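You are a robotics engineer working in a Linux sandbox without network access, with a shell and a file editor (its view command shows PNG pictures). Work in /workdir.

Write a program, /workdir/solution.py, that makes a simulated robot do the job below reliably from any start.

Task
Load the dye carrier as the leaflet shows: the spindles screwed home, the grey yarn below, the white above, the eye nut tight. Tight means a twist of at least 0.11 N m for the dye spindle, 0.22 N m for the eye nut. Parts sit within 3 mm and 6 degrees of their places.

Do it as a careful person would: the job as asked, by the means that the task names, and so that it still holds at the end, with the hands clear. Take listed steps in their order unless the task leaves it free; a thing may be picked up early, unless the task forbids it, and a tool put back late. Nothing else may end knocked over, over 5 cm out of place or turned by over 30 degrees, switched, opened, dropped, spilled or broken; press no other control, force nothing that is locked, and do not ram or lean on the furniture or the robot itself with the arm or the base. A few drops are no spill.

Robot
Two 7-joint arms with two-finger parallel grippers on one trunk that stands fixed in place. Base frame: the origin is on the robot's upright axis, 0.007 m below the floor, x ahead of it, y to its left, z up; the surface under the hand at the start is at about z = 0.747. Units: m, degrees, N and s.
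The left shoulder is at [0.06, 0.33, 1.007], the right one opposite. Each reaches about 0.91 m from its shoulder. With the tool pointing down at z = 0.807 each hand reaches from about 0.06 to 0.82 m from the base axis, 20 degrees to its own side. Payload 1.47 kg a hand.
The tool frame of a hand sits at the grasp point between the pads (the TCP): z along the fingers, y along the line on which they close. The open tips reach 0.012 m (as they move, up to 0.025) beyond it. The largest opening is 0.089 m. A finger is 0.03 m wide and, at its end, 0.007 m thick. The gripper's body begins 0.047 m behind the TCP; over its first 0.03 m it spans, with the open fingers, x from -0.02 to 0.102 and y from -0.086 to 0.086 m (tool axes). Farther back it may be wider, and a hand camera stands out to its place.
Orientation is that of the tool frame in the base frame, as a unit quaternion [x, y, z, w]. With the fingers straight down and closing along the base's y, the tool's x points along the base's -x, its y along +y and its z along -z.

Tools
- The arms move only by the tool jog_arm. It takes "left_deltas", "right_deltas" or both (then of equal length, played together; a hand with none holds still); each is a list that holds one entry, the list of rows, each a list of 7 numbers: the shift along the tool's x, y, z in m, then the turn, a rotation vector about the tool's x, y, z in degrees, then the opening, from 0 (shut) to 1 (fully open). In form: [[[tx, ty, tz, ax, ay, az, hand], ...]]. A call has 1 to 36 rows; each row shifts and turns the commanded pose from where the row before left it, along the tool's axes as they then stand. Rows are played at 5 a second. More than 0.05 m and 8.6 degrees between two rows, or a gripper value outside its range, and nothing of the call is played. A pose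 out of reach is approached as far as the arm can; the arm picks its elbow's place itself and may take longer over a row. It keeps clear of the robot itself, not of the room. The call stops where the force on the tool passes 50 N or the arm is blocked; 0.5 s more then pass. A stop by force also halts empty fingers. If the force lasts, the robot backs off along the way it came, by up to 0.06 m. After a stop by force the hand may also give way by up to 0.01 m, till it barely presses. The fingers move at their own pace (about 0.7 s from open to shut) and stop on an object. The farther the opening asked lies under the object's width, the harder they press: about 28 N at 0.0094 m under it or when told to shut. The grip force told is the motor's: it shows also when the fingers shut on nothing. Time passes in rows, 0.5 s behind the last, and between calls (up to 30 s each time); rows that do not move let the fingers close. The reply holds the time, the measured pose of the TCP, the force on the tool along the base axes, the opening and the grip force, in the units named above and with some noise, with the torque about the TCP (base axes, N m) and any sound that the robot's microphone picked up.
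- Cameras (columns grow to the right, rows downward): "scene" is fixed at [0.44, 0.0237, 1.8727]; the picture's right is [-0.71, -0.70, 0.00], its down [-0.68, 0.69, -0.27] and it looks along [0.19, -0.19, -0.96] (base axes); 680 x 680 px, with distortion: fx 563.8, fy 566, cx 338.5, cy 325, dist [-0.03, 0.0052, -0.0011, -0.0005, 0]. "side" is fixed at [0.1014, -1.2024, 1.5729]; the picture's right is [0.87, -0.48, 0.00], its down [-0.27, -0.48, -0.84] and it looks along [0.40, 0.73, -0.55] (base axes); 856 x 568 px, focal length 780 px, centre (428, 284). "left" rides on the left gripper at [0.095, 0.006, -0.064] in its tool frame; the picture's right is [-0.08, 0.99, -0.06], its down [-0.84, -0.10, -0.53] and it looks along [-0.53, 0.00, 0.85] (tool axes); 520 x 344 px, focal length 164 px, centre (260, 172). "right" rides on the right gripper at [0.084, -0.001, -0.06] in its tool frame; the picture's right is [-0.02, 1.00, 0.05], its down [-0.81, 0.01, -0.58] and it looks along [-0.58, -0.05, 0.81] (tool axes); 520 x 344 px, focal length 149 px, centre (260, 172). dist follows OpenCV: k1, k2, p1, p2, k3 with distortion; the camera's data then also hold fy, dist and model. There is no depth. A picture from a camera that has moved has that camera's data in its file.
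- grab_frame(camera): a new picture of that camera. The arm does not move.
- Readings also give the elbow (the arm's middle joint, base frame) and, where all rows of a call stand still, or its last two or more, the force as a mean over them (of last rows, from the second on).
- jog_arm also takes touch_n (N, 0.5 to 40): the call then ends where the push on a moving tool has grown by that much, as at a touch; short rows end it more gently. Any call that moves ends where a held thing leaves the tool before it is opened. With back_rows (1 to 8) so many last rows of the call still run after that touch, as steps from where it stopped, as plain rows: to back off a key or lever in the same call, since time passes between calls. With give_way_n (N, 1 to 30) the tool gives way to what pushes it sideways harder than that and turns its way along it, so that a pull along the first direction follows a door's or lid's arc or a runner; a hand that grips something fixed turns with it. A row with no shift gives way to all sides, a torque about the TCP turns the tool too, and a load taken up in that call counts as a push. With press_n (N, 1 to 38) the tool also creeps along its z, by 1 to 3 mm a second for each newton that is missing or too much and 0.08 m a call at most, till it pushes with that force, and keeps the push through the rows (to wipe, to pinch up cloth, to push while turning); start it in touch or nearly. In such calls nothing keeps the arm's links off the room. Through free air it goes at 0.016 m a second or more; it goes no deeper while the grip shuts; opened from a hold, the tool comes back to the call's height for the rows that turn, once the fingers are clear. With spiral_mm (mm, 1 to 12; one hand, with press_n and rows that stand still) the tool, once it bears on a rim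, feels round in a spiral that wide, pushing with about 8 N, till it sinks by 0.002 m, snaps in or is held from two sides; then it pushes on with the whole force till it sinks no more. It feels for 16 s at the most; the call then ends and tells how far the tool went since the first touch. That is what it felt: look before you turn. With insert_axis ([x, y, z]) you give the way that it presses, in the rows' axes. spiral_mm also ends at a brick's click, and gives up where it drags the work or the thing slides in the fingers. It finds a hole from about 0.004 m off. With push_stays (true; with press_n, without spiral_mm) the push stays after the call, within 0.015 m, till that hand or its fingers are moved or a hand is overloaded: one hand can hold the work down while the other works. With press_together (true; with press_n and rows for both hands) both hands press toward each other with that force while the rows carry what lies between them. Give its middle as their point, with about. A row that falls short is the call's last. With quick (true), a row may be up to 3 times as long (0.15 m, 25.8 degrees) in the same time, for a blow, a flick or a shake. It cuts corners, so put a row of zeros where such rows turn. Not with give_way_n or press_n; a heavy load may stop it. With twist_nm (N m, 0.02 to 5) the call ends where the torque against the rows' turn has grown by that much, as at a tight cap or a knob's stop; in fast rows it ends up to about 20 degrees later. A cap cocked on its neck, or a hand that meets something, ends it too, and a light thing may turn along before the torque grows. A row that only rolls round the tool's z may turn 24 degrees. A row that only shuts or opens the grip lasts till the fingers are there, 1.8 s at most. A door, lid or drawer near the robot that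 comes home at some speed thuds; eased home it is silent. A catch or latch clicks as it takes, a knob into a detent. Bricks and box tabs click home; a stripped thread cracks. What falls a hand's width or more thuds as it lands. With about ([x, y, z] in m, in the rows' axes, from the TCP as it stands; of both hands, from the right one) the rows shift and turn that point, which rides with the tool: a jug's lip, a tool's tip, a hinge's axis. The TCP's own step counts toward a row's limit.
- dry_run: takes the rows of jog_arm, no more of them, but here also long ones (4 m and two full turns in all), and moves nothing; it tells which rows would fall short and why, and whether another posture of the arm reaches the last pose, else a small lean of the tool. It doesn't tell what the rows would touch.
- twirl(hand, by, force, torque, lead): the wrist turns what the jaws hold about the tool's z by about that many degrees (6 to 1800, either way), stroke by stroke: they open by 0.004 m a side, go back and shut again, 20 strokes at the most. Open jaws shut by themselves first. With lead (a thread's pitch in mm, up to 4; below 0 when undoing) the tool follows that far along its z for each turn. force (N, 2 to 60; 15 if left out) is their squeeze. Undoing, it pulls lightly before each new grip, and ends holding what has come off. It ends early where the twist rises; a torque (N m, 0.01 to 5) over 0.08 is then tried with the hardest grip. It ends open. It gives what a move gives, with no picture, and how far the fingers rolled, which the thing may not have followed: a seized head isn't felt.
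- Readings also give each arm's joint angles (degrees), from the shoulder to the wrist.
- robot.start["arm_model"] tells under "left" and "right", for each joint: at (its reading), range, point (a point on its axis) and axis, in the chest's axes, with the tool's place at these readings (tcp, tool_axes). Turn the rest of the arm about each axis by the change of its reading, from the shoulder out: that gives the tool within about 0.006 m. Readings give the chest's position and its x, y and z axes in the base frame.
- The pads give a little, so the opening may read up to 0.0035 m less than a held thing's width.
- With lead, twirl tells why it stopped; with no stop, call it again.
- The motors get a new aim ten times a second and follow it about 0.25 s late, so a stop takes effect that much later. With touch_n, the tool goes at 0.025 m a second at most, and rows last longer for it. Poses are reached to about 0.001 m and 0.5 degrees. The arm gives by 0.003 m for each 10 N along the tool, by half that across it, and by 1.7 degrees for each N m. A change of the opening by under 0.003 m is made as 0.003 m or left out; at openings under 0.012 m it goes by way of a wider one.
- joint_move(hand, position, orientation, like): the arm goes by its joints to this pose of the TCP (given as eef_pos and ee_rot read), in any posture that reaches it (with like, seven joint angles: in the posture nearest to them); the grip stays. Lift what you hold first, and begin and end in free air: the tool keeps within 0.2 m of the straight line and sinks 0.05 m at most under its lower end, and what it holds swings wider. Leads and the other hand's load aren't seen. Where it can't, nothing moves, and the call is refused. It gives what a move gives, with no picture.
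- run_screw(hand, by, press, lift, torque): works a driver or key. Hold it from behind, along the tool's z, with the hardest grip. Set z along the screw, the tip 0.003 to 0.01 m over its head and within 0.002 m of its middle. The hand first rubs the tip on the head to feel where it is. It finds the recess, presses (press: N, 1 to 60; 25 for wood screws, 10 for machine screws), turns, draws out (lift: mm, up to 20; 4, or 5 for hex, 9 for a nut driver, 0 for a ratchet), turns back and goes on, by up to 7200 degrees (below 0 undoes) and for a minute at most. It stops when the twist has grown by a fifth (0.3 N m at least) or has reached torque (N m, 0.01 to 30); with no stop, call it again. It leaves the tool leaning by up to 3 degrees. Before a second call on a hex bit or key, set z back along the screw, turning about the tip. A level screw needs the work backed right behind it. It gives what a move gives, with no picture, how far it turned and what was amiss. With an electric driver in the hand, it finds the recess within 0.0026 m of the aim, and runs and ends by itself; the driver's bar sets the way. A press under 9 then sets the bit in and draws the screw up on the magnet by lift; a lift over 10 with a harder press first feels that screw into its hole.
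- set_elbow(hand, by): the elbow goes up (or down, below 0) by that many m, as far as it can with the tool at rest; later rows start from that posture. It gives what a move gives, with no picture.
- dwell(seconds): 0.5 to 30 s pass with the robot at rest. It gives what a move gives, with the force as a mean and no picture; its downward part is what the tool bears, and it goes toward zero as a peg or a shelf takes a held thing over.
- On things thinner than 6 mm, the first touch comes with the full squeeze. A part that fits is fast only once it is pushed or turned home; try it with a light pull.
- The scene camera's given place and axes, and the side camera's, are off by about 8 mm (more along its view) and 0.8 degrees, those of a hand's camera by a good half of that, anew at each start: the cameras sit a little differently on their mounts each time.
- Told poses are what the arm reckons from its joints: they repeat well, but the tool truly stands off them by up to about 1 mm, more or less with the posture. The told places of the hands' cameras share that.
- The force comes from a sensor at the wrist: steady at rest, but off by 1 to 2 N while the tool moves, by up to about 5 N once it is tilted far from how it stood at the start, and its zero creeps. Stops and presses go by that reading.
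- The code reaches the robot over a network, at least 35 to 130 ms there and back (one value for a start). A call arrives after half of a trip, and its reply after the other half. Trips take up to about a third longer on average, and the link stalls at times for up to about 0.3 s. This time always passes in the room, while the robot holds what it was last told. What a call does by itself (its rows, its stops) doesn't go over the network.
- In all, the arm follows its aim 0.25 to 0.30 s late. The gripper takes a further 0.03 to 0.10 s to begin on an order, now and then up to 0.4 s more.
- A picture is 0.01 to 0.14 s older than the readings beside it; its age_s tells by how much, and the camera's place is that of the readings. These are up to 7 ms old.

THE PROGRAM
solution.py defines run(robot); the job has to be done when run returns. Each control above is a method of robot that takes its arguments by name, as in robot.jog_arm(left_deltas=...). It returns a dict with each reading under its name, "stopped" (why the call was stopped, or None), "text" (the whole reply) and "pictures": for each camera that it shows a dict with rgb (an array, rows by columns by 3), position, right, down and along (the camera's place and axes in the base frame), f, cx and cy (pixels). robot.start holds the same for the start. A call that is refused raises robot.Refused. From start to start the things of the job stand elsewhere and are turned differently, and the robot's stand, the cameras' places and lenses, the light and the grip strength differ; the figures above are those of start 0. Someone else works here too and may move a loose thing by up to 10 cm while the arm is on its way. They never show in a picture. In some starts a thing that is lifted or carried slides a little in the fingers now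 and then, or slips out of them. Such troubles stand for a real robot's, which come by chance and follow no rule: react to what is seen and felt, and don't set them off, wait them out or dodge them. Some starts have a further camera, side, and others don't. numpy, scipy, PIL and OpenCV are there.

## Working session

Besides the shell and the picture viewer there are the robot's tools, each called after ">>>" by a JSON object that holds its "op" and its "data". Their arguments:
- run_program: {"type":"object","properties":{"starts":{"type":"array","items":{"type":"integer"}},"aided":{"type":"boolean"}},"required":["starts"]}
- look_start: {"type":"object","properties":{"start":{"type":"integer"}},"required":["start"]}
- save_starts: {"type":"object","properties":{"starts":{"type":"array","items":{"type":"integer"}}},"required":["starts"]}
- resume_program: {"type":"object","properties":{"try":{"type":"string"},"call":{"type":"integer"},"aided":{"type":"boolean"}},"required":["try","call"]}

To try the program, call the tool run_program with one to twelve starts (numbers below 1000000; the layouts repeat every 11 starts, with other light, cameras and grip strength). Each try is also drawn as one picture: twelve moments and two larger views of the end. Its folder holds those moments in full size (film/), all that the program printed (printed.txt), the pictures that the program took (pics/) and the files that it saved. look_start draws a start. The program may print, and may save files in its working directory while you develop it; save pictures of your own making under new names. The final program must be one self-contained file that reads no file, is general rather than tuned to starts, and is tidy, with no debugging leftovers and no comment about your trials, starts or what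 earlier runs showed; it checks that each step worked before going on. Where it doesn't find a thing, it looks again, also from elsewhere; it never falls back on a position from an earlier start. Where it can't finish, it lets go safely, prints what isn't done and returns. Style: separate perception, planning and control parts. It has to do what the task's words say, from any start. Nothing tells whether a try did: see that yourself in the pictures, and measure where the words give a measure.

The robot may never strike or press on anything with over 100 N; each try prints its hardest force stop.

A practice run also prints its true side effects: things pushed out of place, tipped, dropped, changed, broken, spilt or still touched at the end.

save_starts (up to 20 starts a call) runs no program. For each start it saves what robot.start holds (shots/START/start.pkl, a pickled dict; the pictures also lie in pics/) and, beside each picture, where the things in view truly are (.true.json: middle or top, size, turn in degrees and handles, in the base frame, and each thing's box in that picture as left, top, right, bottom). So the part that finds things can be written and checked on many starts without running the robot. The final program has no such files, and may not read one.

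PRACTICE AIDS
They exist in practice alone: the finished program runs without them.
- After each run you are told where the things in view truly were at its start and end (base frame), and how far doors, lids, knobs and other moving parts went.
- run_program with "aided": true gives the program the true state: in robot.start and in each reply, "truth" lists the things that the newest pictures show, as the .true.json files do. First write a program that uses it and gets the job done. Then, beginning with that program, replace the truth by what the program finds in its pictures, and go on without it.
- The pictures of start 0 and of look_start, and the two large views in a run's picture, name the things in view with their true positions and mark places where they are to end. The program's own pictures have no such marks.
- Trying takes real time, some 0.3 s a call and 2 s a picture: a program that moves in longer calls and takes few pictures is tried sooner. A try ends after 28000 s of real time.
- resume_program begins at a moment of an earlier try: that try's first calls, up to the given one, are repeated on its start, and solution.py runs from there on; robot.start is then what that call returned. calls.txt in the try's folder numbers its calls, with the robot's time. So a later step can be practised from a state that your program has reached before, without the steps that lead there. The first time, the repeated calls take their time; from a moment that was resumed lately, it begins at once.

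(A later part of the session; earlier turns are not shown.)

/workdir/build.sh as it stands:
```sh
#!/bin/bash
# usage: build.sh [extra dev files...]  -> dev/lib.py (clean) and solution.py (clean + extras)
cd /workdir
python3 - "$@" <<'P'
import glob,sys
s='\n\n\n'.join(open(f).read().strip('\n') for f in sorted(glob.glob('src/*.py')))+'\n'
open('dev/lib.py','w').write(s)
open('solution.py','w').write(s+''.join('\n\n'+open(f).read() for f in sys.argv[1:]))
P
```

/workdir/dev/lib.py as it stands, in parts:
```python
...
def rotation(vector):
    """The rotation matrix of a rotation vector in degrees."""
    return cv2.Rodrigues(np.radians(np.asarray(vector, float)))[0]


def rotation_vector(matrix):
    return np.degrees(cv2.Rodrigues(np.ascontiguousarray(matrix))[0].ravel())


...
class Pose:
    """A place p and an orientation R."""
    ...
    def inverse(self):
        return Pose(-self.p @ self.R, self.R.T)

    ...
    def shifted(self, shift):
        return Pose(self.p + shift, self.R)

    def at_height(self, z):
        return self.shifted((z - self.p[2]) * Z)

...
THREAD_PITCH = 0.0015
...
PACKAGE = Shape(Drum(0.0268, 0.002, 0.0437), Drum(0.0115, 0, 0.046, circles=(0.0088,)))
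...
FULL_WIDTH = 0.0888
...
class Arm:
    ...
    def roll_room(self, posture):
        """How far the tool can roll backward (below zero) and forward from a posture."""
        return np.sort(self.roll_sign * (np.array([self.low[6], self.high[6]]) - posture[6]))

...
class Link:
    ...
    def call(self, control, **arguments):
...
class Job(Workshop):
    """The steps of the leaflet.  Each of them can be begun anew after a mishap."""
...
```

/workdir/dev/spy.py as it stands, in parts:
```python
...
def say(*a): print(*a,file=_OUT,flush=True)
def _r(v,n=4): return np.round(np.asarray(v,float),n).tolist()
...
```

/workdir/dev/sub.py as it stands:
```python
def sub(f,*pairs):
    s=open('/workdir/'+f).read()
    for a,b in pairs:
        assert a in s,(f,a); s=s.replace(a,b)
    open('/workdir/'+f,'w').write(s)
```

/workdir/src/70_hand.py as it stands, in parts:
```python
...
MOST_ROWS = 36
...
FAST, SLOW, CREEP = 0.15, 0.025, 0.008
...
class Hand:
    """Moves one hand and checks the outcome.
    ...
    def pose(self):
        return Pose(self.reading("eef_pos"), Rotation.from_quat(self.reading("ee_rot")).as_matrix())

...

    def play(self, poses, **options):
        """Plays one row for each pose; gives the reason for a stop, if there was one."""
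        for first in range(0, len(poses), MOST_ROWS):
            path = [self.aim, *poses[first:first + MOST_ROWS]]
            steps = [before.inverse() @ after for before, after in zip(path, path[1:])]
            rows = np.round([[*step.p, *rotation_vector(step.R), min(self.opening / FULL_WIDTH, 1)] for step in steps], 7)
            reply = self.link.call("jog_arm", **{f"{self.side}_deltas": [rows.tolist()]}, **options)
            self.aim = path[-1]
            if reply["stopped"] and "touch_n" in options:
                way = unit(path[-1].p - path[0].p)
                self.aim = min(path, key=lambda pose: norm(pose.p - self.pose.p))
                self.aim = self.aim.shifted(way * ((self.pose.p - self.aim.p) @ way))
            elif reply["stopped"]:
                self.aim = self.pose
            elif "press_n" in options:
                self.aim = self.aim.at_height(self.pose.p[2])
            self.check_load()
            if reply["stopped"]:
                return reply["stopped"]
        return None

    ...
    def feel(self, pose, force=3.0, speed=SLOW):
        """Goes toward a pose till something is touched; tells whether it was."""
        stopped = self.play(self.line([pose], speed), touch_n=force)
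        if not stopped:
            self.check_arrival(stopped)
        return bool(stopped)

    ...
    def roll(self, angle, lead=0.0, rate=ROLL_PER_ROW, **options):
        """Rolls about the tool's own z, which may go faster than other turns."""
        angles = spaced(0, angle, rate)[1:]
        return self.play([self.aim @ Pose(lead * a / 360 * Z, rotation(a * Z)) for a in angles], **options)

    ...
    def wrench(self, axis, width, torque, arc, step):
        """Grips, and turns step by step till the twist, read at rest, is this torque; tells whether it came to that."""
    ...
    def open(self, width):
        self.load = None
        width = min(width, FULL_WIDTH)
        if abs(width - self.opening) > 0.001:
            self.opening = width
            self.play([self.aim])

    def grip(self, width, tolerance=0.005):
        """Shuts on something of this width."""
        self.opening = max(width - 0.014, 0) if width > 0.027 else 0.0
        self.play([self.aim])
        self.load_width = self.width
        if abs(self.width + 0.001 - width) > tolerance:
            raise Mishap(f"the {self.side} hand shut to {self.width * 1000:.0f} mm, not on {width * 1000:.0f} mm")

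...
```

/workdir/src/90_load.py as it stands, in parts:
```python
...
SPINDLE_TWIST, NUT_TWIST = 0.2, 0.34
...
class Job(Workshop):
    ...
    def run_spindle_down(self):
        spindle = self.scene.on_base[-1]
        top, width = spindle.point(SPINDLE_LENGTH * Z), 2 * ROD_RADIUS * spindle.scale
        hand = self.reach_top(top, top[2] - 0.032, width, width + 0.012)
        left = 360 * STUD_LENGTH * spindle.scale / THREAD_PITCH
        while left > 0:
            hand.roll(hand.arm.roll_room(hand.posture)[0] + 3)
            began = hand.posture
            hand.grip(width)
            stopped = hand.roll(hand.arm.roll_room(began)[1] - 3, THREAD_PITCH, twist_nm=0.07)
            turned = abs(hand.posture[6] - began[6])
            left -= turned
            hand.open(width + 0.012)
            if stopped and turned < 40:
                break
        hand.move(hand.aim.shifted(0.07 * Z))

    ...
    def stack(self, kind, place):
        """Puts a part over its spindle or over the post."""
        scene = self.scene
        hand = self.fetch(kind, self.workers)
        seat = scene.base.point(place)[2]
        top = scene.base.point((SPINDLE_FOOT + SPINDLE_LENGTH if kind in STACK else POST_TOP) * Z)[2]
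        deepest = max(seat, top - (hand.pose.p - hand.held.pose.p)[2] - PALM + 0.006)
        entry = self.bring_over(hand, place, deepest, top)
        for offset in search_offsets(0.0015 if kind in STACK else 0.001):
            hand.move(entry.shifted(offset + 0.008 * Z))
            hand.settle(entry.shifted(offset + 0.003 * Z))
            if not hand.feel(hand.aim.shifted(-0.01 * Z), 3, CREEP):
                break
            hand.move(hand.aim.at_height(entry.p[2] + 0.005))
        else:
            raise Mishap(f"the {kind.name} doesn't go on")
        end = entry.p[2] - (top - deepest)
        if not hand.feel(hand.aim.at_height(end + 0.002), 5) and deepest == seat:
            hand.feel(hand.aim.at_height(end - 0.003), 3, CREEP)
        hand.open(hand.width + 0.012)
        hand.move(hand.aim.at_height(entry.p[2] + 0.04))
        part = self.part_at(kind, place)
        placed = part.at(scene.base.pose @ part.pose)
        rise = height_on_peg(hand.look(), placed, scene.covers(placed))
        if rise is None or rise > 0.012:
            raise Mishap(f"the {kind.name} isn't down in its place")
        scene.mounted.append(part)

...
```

```bash
cd /workdir && cat > ts <<'E'
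#!/bin/bash
/workdir/t $1 | sed -e 's/carrier base//; s/z=\[0.0, 0.0, 1.0\]//; s/persist\///; s/; the commanded.*//; s/stopped in row/ST/; s/ (\(left\|right\) hand)//'
E
chmod +x ts; ./ts | grep -v "^[0-9]" | cut -c1-150; ./ts | tail -n 14
```

```text
CHECKPOINT 407 step 16 stack white package
   SEE True white package m=[0.5573, 0.352, 0.7708] yaw=-0.0  s=0.9475 sc=0.83 moved [1.1, 0.3, 0.0] err [0.3, -0.0, 0.8]
   LOAD white package d [-1.7, 0.0, 1.7] rot [-0.0, -0.7, -0.0] sc=0.82 TRUE [-0.9, -0.1, 0.3]
   BASE True  m=[0.5103, -0.0641, 0.8336] yaw=112.5  s=0.9401 sc=0.82 moved [0.6, -0.7, 0.0]
   PEG white package -0.002 err [-0.0, -0.3, -0.9]
CHECKPOINT 424 step 17 stack white package
   SEE True white package m=[0.3499, -0.1341, 0.7708] yaw=-0.0  s=0.9475 sc=0.92 moved [7.1, -2.4, 0.0] err [-0.1, -0.1, 0.8]
   LOAD white package d [-1.1, 0.0, 0.7] rot [-0.0, -1.3, 0.0] sc=0.79 TRUE [-0.3, 0.3, -0.3]
   BASE True  m=[0.5108, -0.0634, 0.8336] yaw=112.5  s=0.9401 sc=0.84 moved [0.5, 0.8, 0.0]
   PEG white package 0.006 err [1.3, 0.4, -0.9]
CHECKPOINT 462 step 18 stack white package
   SEE True white package m=[0.7227, -0.0423, 0.7708] yaw=-0.0  s=0.9475 sc=0.94 moved [-0.8, 1.8, -0.0] err [-0.3, 0.7, 0.8]
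   SEE True white package m=[0.7004, -0.1474, 0.7708] yaw=-7.5  s=0.9475 sc=0.92 moved [0.4, -0.0, 0.0] err [0.4, 0.6, 0.8]
   LOAD white package d [-1.3, 0.0, 0.8] rot [-0.0, -1.2, 0.0] sc=0.78 TRUE [-0.7, -0.4, 0.6]
   BASE True  m=[0.5094, -0.0637, 0.8336] yaw=112.0  s=0.9401 sc=0.82 moved [-1.4, -0.3, 0.0]
   PEG white package 0.0 err [-0.9, 0.2, -0.9]
CHECKPOINT 497 step 19 stack sealing cone
   SEE True sealing cone m=[0.6073, -0.2185, 0.7552] yaw=0.0  s=0.9475 sc=0.81 moved [1.1, 0.2, 0.0] err [-0.7, -0.5, 0.2]
   LOAD sealing cone d [-0.4, 0.0, -0.3] rot [0.0, 0.0, 0.0] sc=0.70 TRUE [0.0, -0.2, 0.4]
   BASE True  m=[0.5094, -0.065, 0.8336] yaw=112.9  s=0.9401 sc=0.80 moved [-0.0, -1.4, 0.0]
   PEG sealing cone 0.0 err [-0.3, -1.4, -1.2]
CHECKPOINT 526 step 20 stack sealing cone
   SEE True sealing cone m=[0.7362, 0.4285, 0.7552] yaw=0.0  s=0.9475 sc=0.78 moved [0.6, 0.5, 0.0] err [0.2, -0.5, 0.2]
   LOAD sealing cone d [-0.6, 0.0, 1.2] rot [-0.0, 1.4, -0.0] sc=0.77 TRUE [-0.5, -0.0, 0.8]
   BASE True  m=[0.5107, -0.0633, 0.8336] yaw=112.4  s=0.9401 sc=0.84 moved [1.3, 1.7, 0.0]
   PEG sealing cone 0.002 err [0.1, 0.5, -1.2]
CHECKPOINT 549 step 21 stack sealing cone
   SEE True sealing cone m=[0.8169, 0.0682, 0.7552] yaw=0.0  s=0.9475 sc=0.85 moved [-1.1, 1.3, -0.0] err [-0.1, 0.2, 0.2]
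   SEE True sealing cone m=[0.6805, 0.0884, 0.7552] yaw=-2.3  s=0.9475 sc=0.77 moved [0.5, -0.0, 0.0] err [0.5, -0.6, 0.2]
   LOAD sealing cone d [-0.6, -0.0, 0.6] rot [0.0, 1.0, 0.0] sc=0.73 TRUE [-0.6, -0.6, 0.6]
   BASE True  m=[0.5099, -0.0633, 0.8336] yaw=112.7  s=0.9401 sc=0.78 moved [-0.9, 0.1, 0.0]
   PEG sealing cone -0.002 err [-0.3, 0.3, -1.2]
CHECKPOINT 585 step 22 stack star plate
   SEE True star plate m=[0.6995, -0.3412, 0.7653] yaw=-0.7  s=0.9475 sc=0.88 moved [0.3, -0.3, 0.0] err [-14.5, -0.2, 0.3]
   SEE True star plate m=[0.4393, -0.3437, 0.7514] yaw=-1.3 z=[0.0, -0.0, 1.0] s=0.9475 sc=0.84 moved [-0.7, 0.2, 0.0] err [-14.7, 0.3, 0.4]
   LOAD star plate d [0.2, -0.0, 0.2] rot [-0.0, 0.1, -0.0] sc=0.94 TRUE [7.7, -12.5, 0.2]
   BASE True  m=[0.5102, -0.0642, 0.8336] yaw=112.8  s=0.9401 sc=0.87 moved [0.3, -1.0, 0.0]
   PEG star plate 0.002 err [-14.8, 1.8, -1.7]
CHECKPOINT 623 step 23 stack thick washer
   SEE True thick washer m=[0.8868, 0.2445, 0.7528] yaw=0.0  s=0.9475 sc=1.00 moved [-0.6, -1.7, 0.0] err [-0.2, -0.5, 0.8]
   SEE True thick washer m=[0.7207, 0.3046, 0.7528] yaw=2.7 z=[0.0, -0.0, 1.0] s=0.9475 sc=0.93 moved [0.7, 0.0, 0.0] err [0.7, -0.4, 0.8]
   LOAD thick washer d [1.0, 0.0, 1.6] rot [0.0, 3.2, -0.0] sc=0.85 TRUE [-0.8, 0.1, 2.6]
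   BASE True  m=[0.5104, -0.0641, 0.8336] yaw=113.0  s=0.9401 sc=0.79 moved [0.2, 0.1, 0.0]
   PEG thick washer -0.002 err [0.4, -0.1, -1.6]
CHECKPOINT 661 step 24 start_nut 
   SEE True eye nut m=[0.5994, -0.3785, 0.7603] yaw=-71.8 z=[-0.931, -0.277, -0.237] s=0.9475 sc=0.63 moved [1.8, 0.2, 0.3] err [125.4, -267.5, -46.7]
   LOAD eye nut d [-1.0, 0.0, 0.6] rot [-0.0, 1.3, 0.0] sc=0.75 TRUE [214.2, -67.4, -50.3]
   LOAD eye nut d [1.2, 0.0, 0.2] rot [-0.0, 0.2, 0.0] sc=0.76 TRUE [0.1, -0.3, 77.2]
   BASE True  m=[0.5099, -0.0642, 0.8336] yaw=112.6  s=0.9401 sc=0.87 moved [-0.5, -0.1, 0.0]
CHECKPOINT 692 step 25 tighten_nut 
CHECKPOINT 734 step 26 park 
CHECKPOINT 736 step 27 park 
725 1243.7 l tighten_nut/grip 0.5098 -0.0641 0.9502 F -1.0 2.5 5.6 T -0.09 -0.11 0.0 w 0.0084 q7 48.1 
726 1246.3 l tighten_nut/roll 0.5102 -0.0636 0.9498 F 0.2 0.7 0.0 T -0.08 -0.04 -0.04 w 0.0084 q7 -25.7  ST 8: the torque grew by the amount asked
727 1253.7 l tighten_nut/roll 0.5102 -0.0635 0.9498 F -0.4 0.1 -0.5 T -0.13 -0.09 0.25 w 0.0084 q7 -39.6 
728 1255.0 l tighten_nut/open 0.5102 -0.0635 0.9497 F -0.3 0.7 -0.4 T -0.1 -0.08 0.01 w 0.0473 q7 -40.1 
729 1257.3 l tighten_nut/roll 0.5102 -0.0633 0.9498 F -0.2 0.8 -0.4 T -0.09 -0.06 0.01 w 0.0473 q7 132.0 
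730 1258.6 l tighten_nut/grip 0.5102 -0.0631 0.9497 F -0.8 0.9 -0.1 T -0.08 -0.09 0.08 w 0.0084 q7 132.0 
731 1259.4 l tighten_nut/roll 0.5102 -0.0631 0.9497 F -0.1 1.0 -0.4 T -0.1 -0.05 -0.21 w 0.0084 q7 131.1  ST 2: the torque grew by the amount asked
732 1261.8 l tighten_nut/roll 0.5102 -0.0631 0.9497 F -0.2 0.7 -0.2 T -0.1 -0.05 0.07 w 0.0084 q7 129.8  ST 6: the torque grew by the amount asked
733 1263.0 l tighten_nut/open 0.5102 -0.0631 0.9497 F -0.4 0.7 -0.2 T -0.09 -0.08 0.01 w 0.0473 q7 129.8 
734 1264.2 l tighten_nut/move 0.5103 -0.063 1.019 F 0.0 0.8 -0.5 T -0.11 -0.03 0.01 w 0.0473 q7 129.8 
CHECKPOINT 734 step 26 park 
735 1266.3 l swing/swing/joint_move 0.5154 0.5144 1.0601 F -0.1 0.9 -0.2 T -0.13 -0.04 0.02 w 0.0473 q7 64.8 
736 1269.2 l swing/swing/joint_move 0.0936 0.7056 1.0583 F -0.2 1.0 -0.4 T -0.12 -0.06 0.01 w 0.0473 q7 0.9 
CHECKPOINT 736 step 27 park 
```

```bash
cd /workdir && ./ts | sed -n '/CHECKPOINT 661/,/^725/p' | grep -v "joint_move\|/open" | cut -c1-140;  ./ts | sed -n '/CHECKPOINT 424/,/CHECKPOINT 462/p' | grep  "stack/feel" | cut -c1-140; ./ts | grep  "stack/feel" | wc -l
```

```text
CHECKPOINT 661 step 24 start_nut 
666 PIC 28 right fetch/pick/look
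   SEE True eye nut m=[0.5994, -0.3785, 0.7603] yaw=-71.8 z=[-0.931, -0.277, -0.237] s=0.9475 sc=0.63 moved [1.8, 0.2, 0.3] err [125.4, -267
667 1116.9 r pick/descend/move 0.6103 -0.3752 0.8265 F -0.2 0.3 0.2 T -0.03 -0.03 -0.03 w 0.0468 q7 -31.3 
668 1119.3 r pick/descend/feel 0.6173 -0.3737 0.7823 F -0.5 0.3 0.2 T -0.02 -0.09 -0.03 w 0.0468 q7 -32.3 
669 1121.1 r fetch/pick/grip 0.6174 -0.3736 0.7826 F -0.9 0.4 2.4 T 0.03 -0.01 -0.03 w 0.0283 q7 -31.6 
670 1122.7 r fetch/pick/move 0.606 -0.3766 0.8558 F -0.2 -0.1 -0.5 T 0.04 -0.04 -0.02 w 0.0283 q7 -30.0 
673 PIC 29 right start_nut/pass_over/look
   LOAD eye nut d [-1.0, 0.0, 0.6] rot [-0.0, 1.3, 0.0] sc=0.75 TRUE [214.2, -67.4, -50.3]
679 1139.8 l start_nut/pass_over/move 0.4208 0.0416 1.1664 F -0.6 0.7 0.0 T -0.07 -0.11 0.01 w 0.0276 q7 31.5 
680 1142.3 l start_nut/pass_over/feel 0.4199 0.0404 1.1214 F -0.4 0.7 -0.1 T -0.08 -0.09 0.02 w 0.0276 q7 31.8 
681 1143.3 l start_nut/pass_over/grip 0.4196 0.0404 1.1214 F -1.5 1.2 -0.1 T -0.1 -0.07 -0.1 w 0.0084 q7 31.6 
683 1145.5 r start_nut/pass_over/move 0.4194 -0.0374 1.0774 F 0.3 -0.7 -1.1 T 0.18 -0.02 0.02 w 0.0485 q7 46.8 
687 PIC 30 left start_nut/bring_over/look
   LOAD eye nut d [1.2, 0.0, 0.2] rot [-0.0, 0.2, 0.0] sc=0.76 TRUE [0.1, -0.3, 77.2]
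   BASE True  m=[0.5099, -0.0642, 0.8336] yaw=112.6  s=0.9401 sc=0.87 moved [-0.5, -0.1, 0.0]
688 1155.7 l start_nut/start_thread/move 0.51 -0.0639 0.9741 F -0.5 0.7 0.0 T -0.11 -0.08 0.0 w 0.0084 q7 163.8 
689 1156.5 l start_thread/settle/move 0.5103 -0.064 0.9661 F -0.4 0.8 -0.3 T -0.11 -0.09 0.02 w 0.0084 q7 163.7 
690 1158.5 l start_nut/start_thread/feel 0.5109 -0.0647 0.9577 F 2.0 -1.6 -0.2 T -0.12 -0.11 0.01 w 0.0084 q7 163.7  ST 7: TOUCH
691 1166.3 l start_nut/start_thread/turn 0.5114 -0.0639 0.9565 F -2.0 5.1 5.2 T -0.09 -0.06 0.03 w 0.0084 q7 -121.4 
692 1168.2 l start_nut/start_thread/is_held_fast 0.5114 -0.0639 0.9565 F 4.4 -0.4 -2.1 T -0.2 -0.27 0.02 w 0.0084 q7 -121.5 
CHECKPOINT 692 step 25 tighten_nut 
694 1170.7 l tighten_nut/reach_top/move 0.5106 -0.0645 0.9532 F -0.2 0.6 -0.1 T -0.07 -0.06 0.01 w 0.048 q7 -121.7 
695 1171.5 l tighten_nut/reach_top/move 0.5091 -0.0642 0.9567 F -0.4 0.7 -0.3 T -0.08 -0.08 0.01 w 0.048 q7 -122.2 
696 1174.5 l tighten_nut/roll 0.509 -0.0645 0.9556 F -0.4 0.5 -0.2 T -0.07 -0.09 0.02 w 0.048 q7 47.8 
697 1175.7 l tighten_nut/grip 0.5091 -0.0641 0.9554 F -1.0 2.9 -0.2 T -0.06 -0.08 0.04 w 0.0084 q7 47.8 
698 1179.5 l tighten_nut/roll 0.5118 -0.064 0.9547 F 4.0 0.9 -0.3 T -0.18 -0.18 0.0 w 0.0084 q7 -122.0 
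700 1183.3 l tighten_nut/roll 0.509 -0.0645 0.9543 F -0.3 0.9 -0.3 T -0.11 -0.05 0.01 w 0.048 q7 48.4 
701 1184.8 l tighten_nut/grip 0.5094 -0.064 0.9546 F -0.8 1.9 -0.1 T -0.1 -0.09 0.02 w 0.0084 q7 48.2 
702 1189.2 l tighten_nut/roll 0.5112 -0.0638 0.9536 F 4.7 0.5 0.5 T -0.02 -0.21 0.04 w 0.0084 q7 -122.1 
704 1193.1 l tighten_nut/roll 0.5092 -0.0645 0.953 F -0.6 0.7 -0.3 T -0.09 -0.11 0.01 w 0.0473 q7 48.0 
705 1194.3 l tighten_nut/grip 0.5097 -0.0642 0.9542 F -0.5 2.1 2.2 T -0.08 -0.09 0.02 w 0.0084 q7 48.0 
706 1198.3 l tighten_nut/roll 0.5108 -0.0638 0.9533 F 5.2 1.1 2.8 T -0.08 -0.04 0.03 w 0.0084 q7 -122.1 
708 1202.6 l tighten_nut/roll 0.5095 -0.0645 0.9521 F -0.3 0.7 -0.1 T -0.09 -0.08 0.01 w 0.048 q7 48.1 
709 1203.9 l tighten_nut/grip 0.5094 -0.064 0.9534 F -1.5 2.8 2.8 T -0.12 -0.12 0.0 w 0.0084 q7 48.0 
710 1208.3 l tighten_nut/roll 0.5111 -0.0638 0.9526 F 3.1 1.0 4.1 T -0.12 -0.13 0.04 w 0.0084 q7 -122.2 
712 1212.3 l tighten_nut/roll 0.5093 -0.0644 0.9498 F -0.2 0.6 -0.5 T -0.07 -0.06 0.02 w 0.048 q7 48.0 
713 1213.5 l tighten_nut/grip 0.5096 -0.0639 0.9527 F -1.2 3.0 3.5 T -0.1 -0.06 0.02 w 0.0084 q7 48.2 
714 1218.7 l tighten_nut/roll 0.5108 -0.064 0.952 F 1.5 2.2 5.4 T -0.18 -0.09 0.01 w 0.0084 q7 -121.7 
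716 1222.6 l tighten_nut/roll 0.5091 -0.0645 0.9485 F -0.6 0.7 -0.3 T -0.1 -0.13 0.01 w 0.048 q7 48.3 
717 1223.8 l tighten_nut/grip 0.5097 -0.0639 0.9519 F -1.3 2.7 3.9 T -0.09 -0.06 0.04 w 0.0084 q7 48.2 
718 1227.9 l tighten_nut/roll 0.5107 -0.0643 0.9511 F 1.4 2.4 5.6 T -0.12 -0.14 0.03 w 0.0084 q7 -121.6 
720 1231.8 l tighten_nut/roll 0.51 -0.064 0.9467 F -0.2 0.7 -0.3 T -0.07 -0.07 0.02 w 0.0473 q7 47.7 
721 1233.0 l tighten_nut/grip 0.5107 -0.0639 0.951 F -1.3 3.4 5.2 T -0.04 -0.08 0.01 w 0.0084 q7 47.7 
722 1238.6 l tighten_nut/roll 0.51 -0.064 0.9502 F -2.6 5.0 7.5 T 0.04 -0.17 0.03 w 0.0084 q7 -121.7 
724 1242.5 l tighten_nut/roll 0.5092 -0.0642 0.9454 F -0.2 0.6 -0.8 T -0.06 -0.07 0.0 w 0.0473 q7 48.2 
725 1243.7 l tighten_nut/grip 0.5098 -0.0641 0.9502 F -1.0 2.5 5.6 T -0.09 -0.11 0.0 w 0.0084 q7 48.1 
440 796.9 r stack/feel 0.4751 -0.1102 0.9507 F -1.1 0.3 0.2 T -0.05 -0.15 -0.02 w 0.0504 q7 -34.7  ST 7: TOUCH
445 802.0 r stack/feel 0.4763 -0.1094 0.9528 F -1.5 0.1 0.3 T -0.06 -0.12 -0.02 w 0.0504 q7 -34.7  ST 5: TOUCH
449 806.1 r stack/feel 0.4757 -0.109 0.9527 F -0.6 -0.1 0.3 T -0.07 -0.05 -0.02 w 0.0504 q7 -34.6  ST 5: TOUCH
453 810.5 r stack/feel 0.4748 -0.1094 0.9513 F -0.7 -0.6 0.1 T -0.05 -0.11 -0.02 w 0.0504 q7 -34.5  ST 6: TOUCH
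457 815.0 r stack/feel 0.474 -0.1101 0.9474 F -0.8 0.6 0.2 T -0.08 -0.14 -0.01 w 0.0504 q7 -34.6 
458 818.0 r stack/feel 0.474 -0.1099 0.8873 F -0.2 0.2 -0.1 T -0.03 -0.11 -0.02 w 0.0504 q7 -34.9 
459 819.3 r stack/feel 0.474 -0.1101 0.8854 F -1.0 0.4 0.8 T -0.09 -0.11 -0.02 w 0.0504 q7 -35.0  ST 4: TOUCH
30
```

View /workdir/runs/023_start4/film.png

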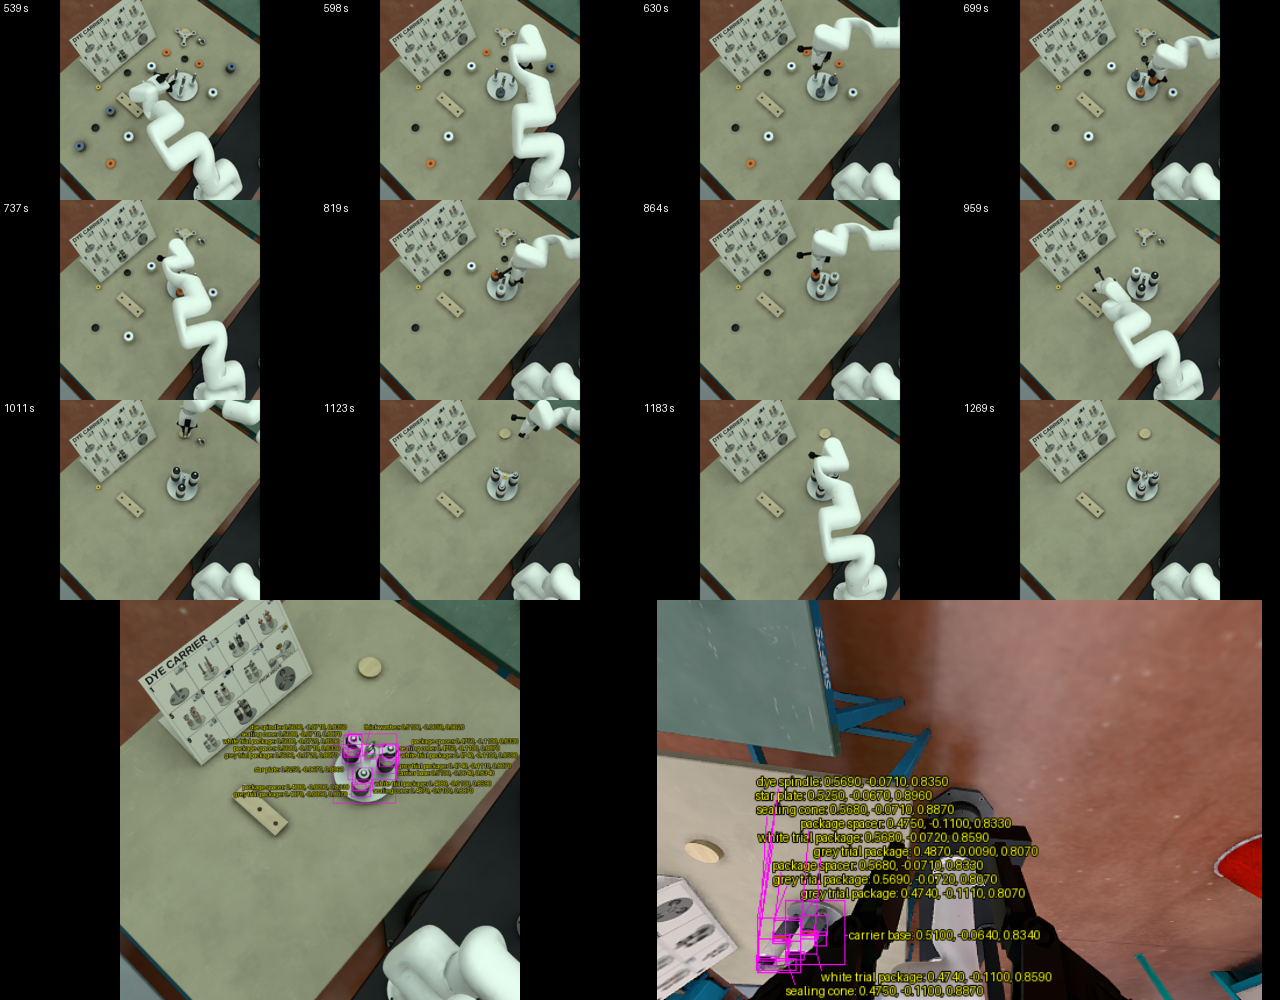

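```bash
cd /workdir && cat > /tmp/x.py <<'E'
@guarded
def run(robot):
    J=Job(robot); h=J.hands[0]
    for row in ([0,0,.00014,0,0,0],[0,0,.00016,0,0,0],[0,0,-.00024,0,0,0],[0,0,-.00026,0,0,0],[0,0,0,0,0,.14],[0,0,0,0,0,.16],[0,0,0,0,0,.144],[0,0,0,0,0,.04],[0,0,0,0,.14,0]):
        p=h.pose
        for k in range(3): J.link.call('jog_arm',left_deltas=[[row+[1]]*36])
        d=p.inverse()@h.pose; say('R',row,_r(d.p/108*1000,3),_r(rotation_vector(d.R)/108,4))
    for o in (.5,.4,.404,.46,.3,.249,.2,.251):
        J.link.call('jog_arm',left_deltas=[[[0]*6+[o]]]); say('O',o,h.width,o*FULL_WIDTH)
E
./build.sh dev/spy.py /tmp/x.py
```

```text
(no output)
```

>>> {"op": "run_program", "data": {"starts": [4], "aided": true}}

```text
start 4: the program ran to its end; ended at 220 s after 35 calls; force stops 0; side effects: none; picture: runs/024_start4/film.png
truly, at the start (base frame, m): carrier base middle [0.511, -0.063, 0.834], turned -97.0 degrees; grey trial package middle [0.724, 0.553, 0.77], turned -179.0 degrees; white trial package middle [0.35, -0.134, 0.77], turned -162.0 degrees; package spacer middle [0.521, -0.246, 0.753], turned 72.0 degrees; sealing cone middle [0.736, 0.429, 0.755], turned 51.0 degrees; grey trial package middle [0.356, -0.335, 0.77], turned 34.0 degrees; white trial package middle [0.557, 0.352, 0.77], turned -71.0 degrees; package spacer middle [0.542, 0.517, 0.753], turned 59.0 degrees; sealing cone middle [0.608, -0.218, 0.755], turned 108.0 degrees; grey trial package middle [0.728, 0.308, 0.77], turned 70.0 degrees; white trial package middle [0.723, -0.043, 0.77], turned 58.0 degrees; package spacer middle [0.721, -0.182, 0.753], turned -165.0 degrees; sealing cone middle [0.817, 0.068, 0.755], turned 18.0 degrees;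 star plate middle [0.714, -0.341, 0.765], turned -91.0 degrees; thick washer middle [0.887, 0.245, 0.752], turned 103.0 degrees; dye spindle middle [0.565, 0.118, 0.76], turned -77.0 degrees
truly, at the end (base frame, m): carrier base middle [0.511, -0.063, 0.834], turned -97.0 degrees; grey trial package middle [0.724, 0.553, 0.77], turned -179.0 degrees; white trial package middle [0.35, -0.134, 0.77], turned -162.0 degrees; package spacer middle [0.521, -0.246, 0.753], turned 72.0 degrees; sealing cone middle [0.736, 0.429, 0.755], turned 51.0 degrees; grey trial package middle [0.356, -0.335, 0.77], turned 34.0 degrees; white trial package middle [0.557, 0.352, 0.77], turned -71.0 degrees; package spacer middle [0.542, 0.517, 0.753], turned 59.0 degrees; sealing cone middle [0.608, -0.218, 0.755], turned 108.0 degrees; grey trial package middle [0.728, 0.308, 0.77], turned 70.0 degrees; white trial package middle [0.723, -0.043, 0.77], turned 58.0 degrees; package spacer middle [0.721, -0.182, 0.753], turned -165.0 degrees; sealing cone middle [0.817, 0.068, 0.755], turned 18.0 degrees; star plate middle [0.714, -0.341, 0.765], turned -91.0 degrees; thick washer middle [0.887, 0.245, 0.752], turned 103.0 degrees; dye spindle middle [0.565, 0.118, 0.76], turned -77.0 degrees
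```

```bash
cd /workdir && ./t | grep -v "^[0-9]" | cut -c1-200
```

```text
R [0, 0, 0.00014, 0, 0, 0] [0.0, 0.001, 0.103] [0.0, 0.0, 0.0]
R [0, 0, 0.00016, 0, 0, 0] [0.002, -0.001, 0.193] [0.0, 0.0, 0.0]
R [0, 0, -0.00024, 0, 0, 0] [0.001, -0.001, -0.19] [0.0, 0.0, 0.0]
R [0, 0, -0.00026, 0, 0, 0] [-0.003, 0.0, -0.303] [0.0, 0.0, 0.0]
R [0, 0, 0, 0, 0, 0.14] [0.004, 0.005, -0.001] [0.0011, 0.0, 0.1405]
R [0, 0, 0, 0, 0, 0.16] [-0.005, 0.001, -0.001] [0.0, 0.0002, 0.1583]
R [0, 0, 0, 0, 0, 0.144] [-0.0, -0.0, -0.002] [-0.0023, -0.0003, 0.14]
R [0, 0, 0, 0, 0, 0.04] [-0.005, -0.006, 0.004] [0.001, -0.0005, 0.0408]
R [0, 0, 0, 0, 0.14, 0] [0.002, 0.003, -0.001] [0.0017, 0.1399, 0.0023]
O 0.5 0.0444 0.0444
O 0.4 0.0353 0.03552
O 0.404 0.0353 0.0358752
O 0.46 0.0413 0.040848
O 0.3 0.0264 0.02664
O 0.249 0.0223 0.0221112
O 0.2 0.0173 0.01776
O 0.251 0.0223 0.0222888
```

```bash
cd /workdir && python3 - <<'E'
exec(open('/workdir/dev/sub.py').read())
sub('src/70_hand.py',('''            path = [self.aim, *poses[first:first + MOST_ROWS]]
            steps = [before.inverse() @ after for before, after in zip(path, path[1:])]
            rows = np.round([[*step.p, *rotation_vector(step.R), min(self.opening / FULL_WIDTH, 1)] for step in steps], 7)
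            reply = self.link.call("jog_arm", **{f"{self.side}_deltas": [rows.tolist()]}, **options)
            self.aim = path[-1]
''','''            path = [self.aim, *poses[first:first + MOST_ROWS]]
            rows = [self.next_row(pose) for pose in path[1:]]
            reply = self.link.call("jog_arm", **{f"{self.side}_deltas": [rows]}, **options)
'''),('''    def play(self, poses''','''    def next_row(self, pose):
        """The row that takes the aim on to a pose.  The aim keeps account of how the robot rounds it."""
        step = self.aim.inverse() @ pose
        shift, turn = np.round(step.p, 4), np.round(rotation_vector(step.R), 2)
        self.aim = self.aim @ Pose(shift, rotation(turn))
        return [float(number) for number in (*shift, *turn, min(self.opening / FULL_WIDTH, 1))]

    def play(self, poses'''))
sub('src/90_load.py',('''            hand.grip(width)
            stopped = hand.roll(min(180, hand.arm.roll_room(hand.posture)[1]), THREAD_PITCH, 12, twist_nm=0.1)
            if stopped:
                stopped = hand.roll(15, THREAD_PITCH, 0.5, twist_nm=NUT_TWIST)
            hand.open(opening)
            if stopped:
                break
''','''            hand.grip(width)
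            stopped = hand.roll(min(180, hand.arm.roll_room(hand.posture)[1]), THREAD_PITCH, 12, twist_nm=0.1)
            hand.open(opening)
            tight = stopped and hand.wrench(nut.pose.p, width, NUT_TWIST, 30, 1)
            hand.open(opening)
            if tight:
                break
'''),("if not hand.feel(hand.aim.shifted(-0.01 * Z), 3, CREEP):","if not hand.feel(hand.aim.shifted(-0.01 * Z), 7 if kind.shape is PACKAGE else 3.5, CREEP):"),
("if not hand.feel(hand.aim.at_height(end + 0.002), 5)","if not hand.feel(Pose(hand.pose.p, hand.aim.R).at_height(end + 0.002), 5)"))
E
./go 'MAX_MISHAPS=3'
```

```text
(no output)
```

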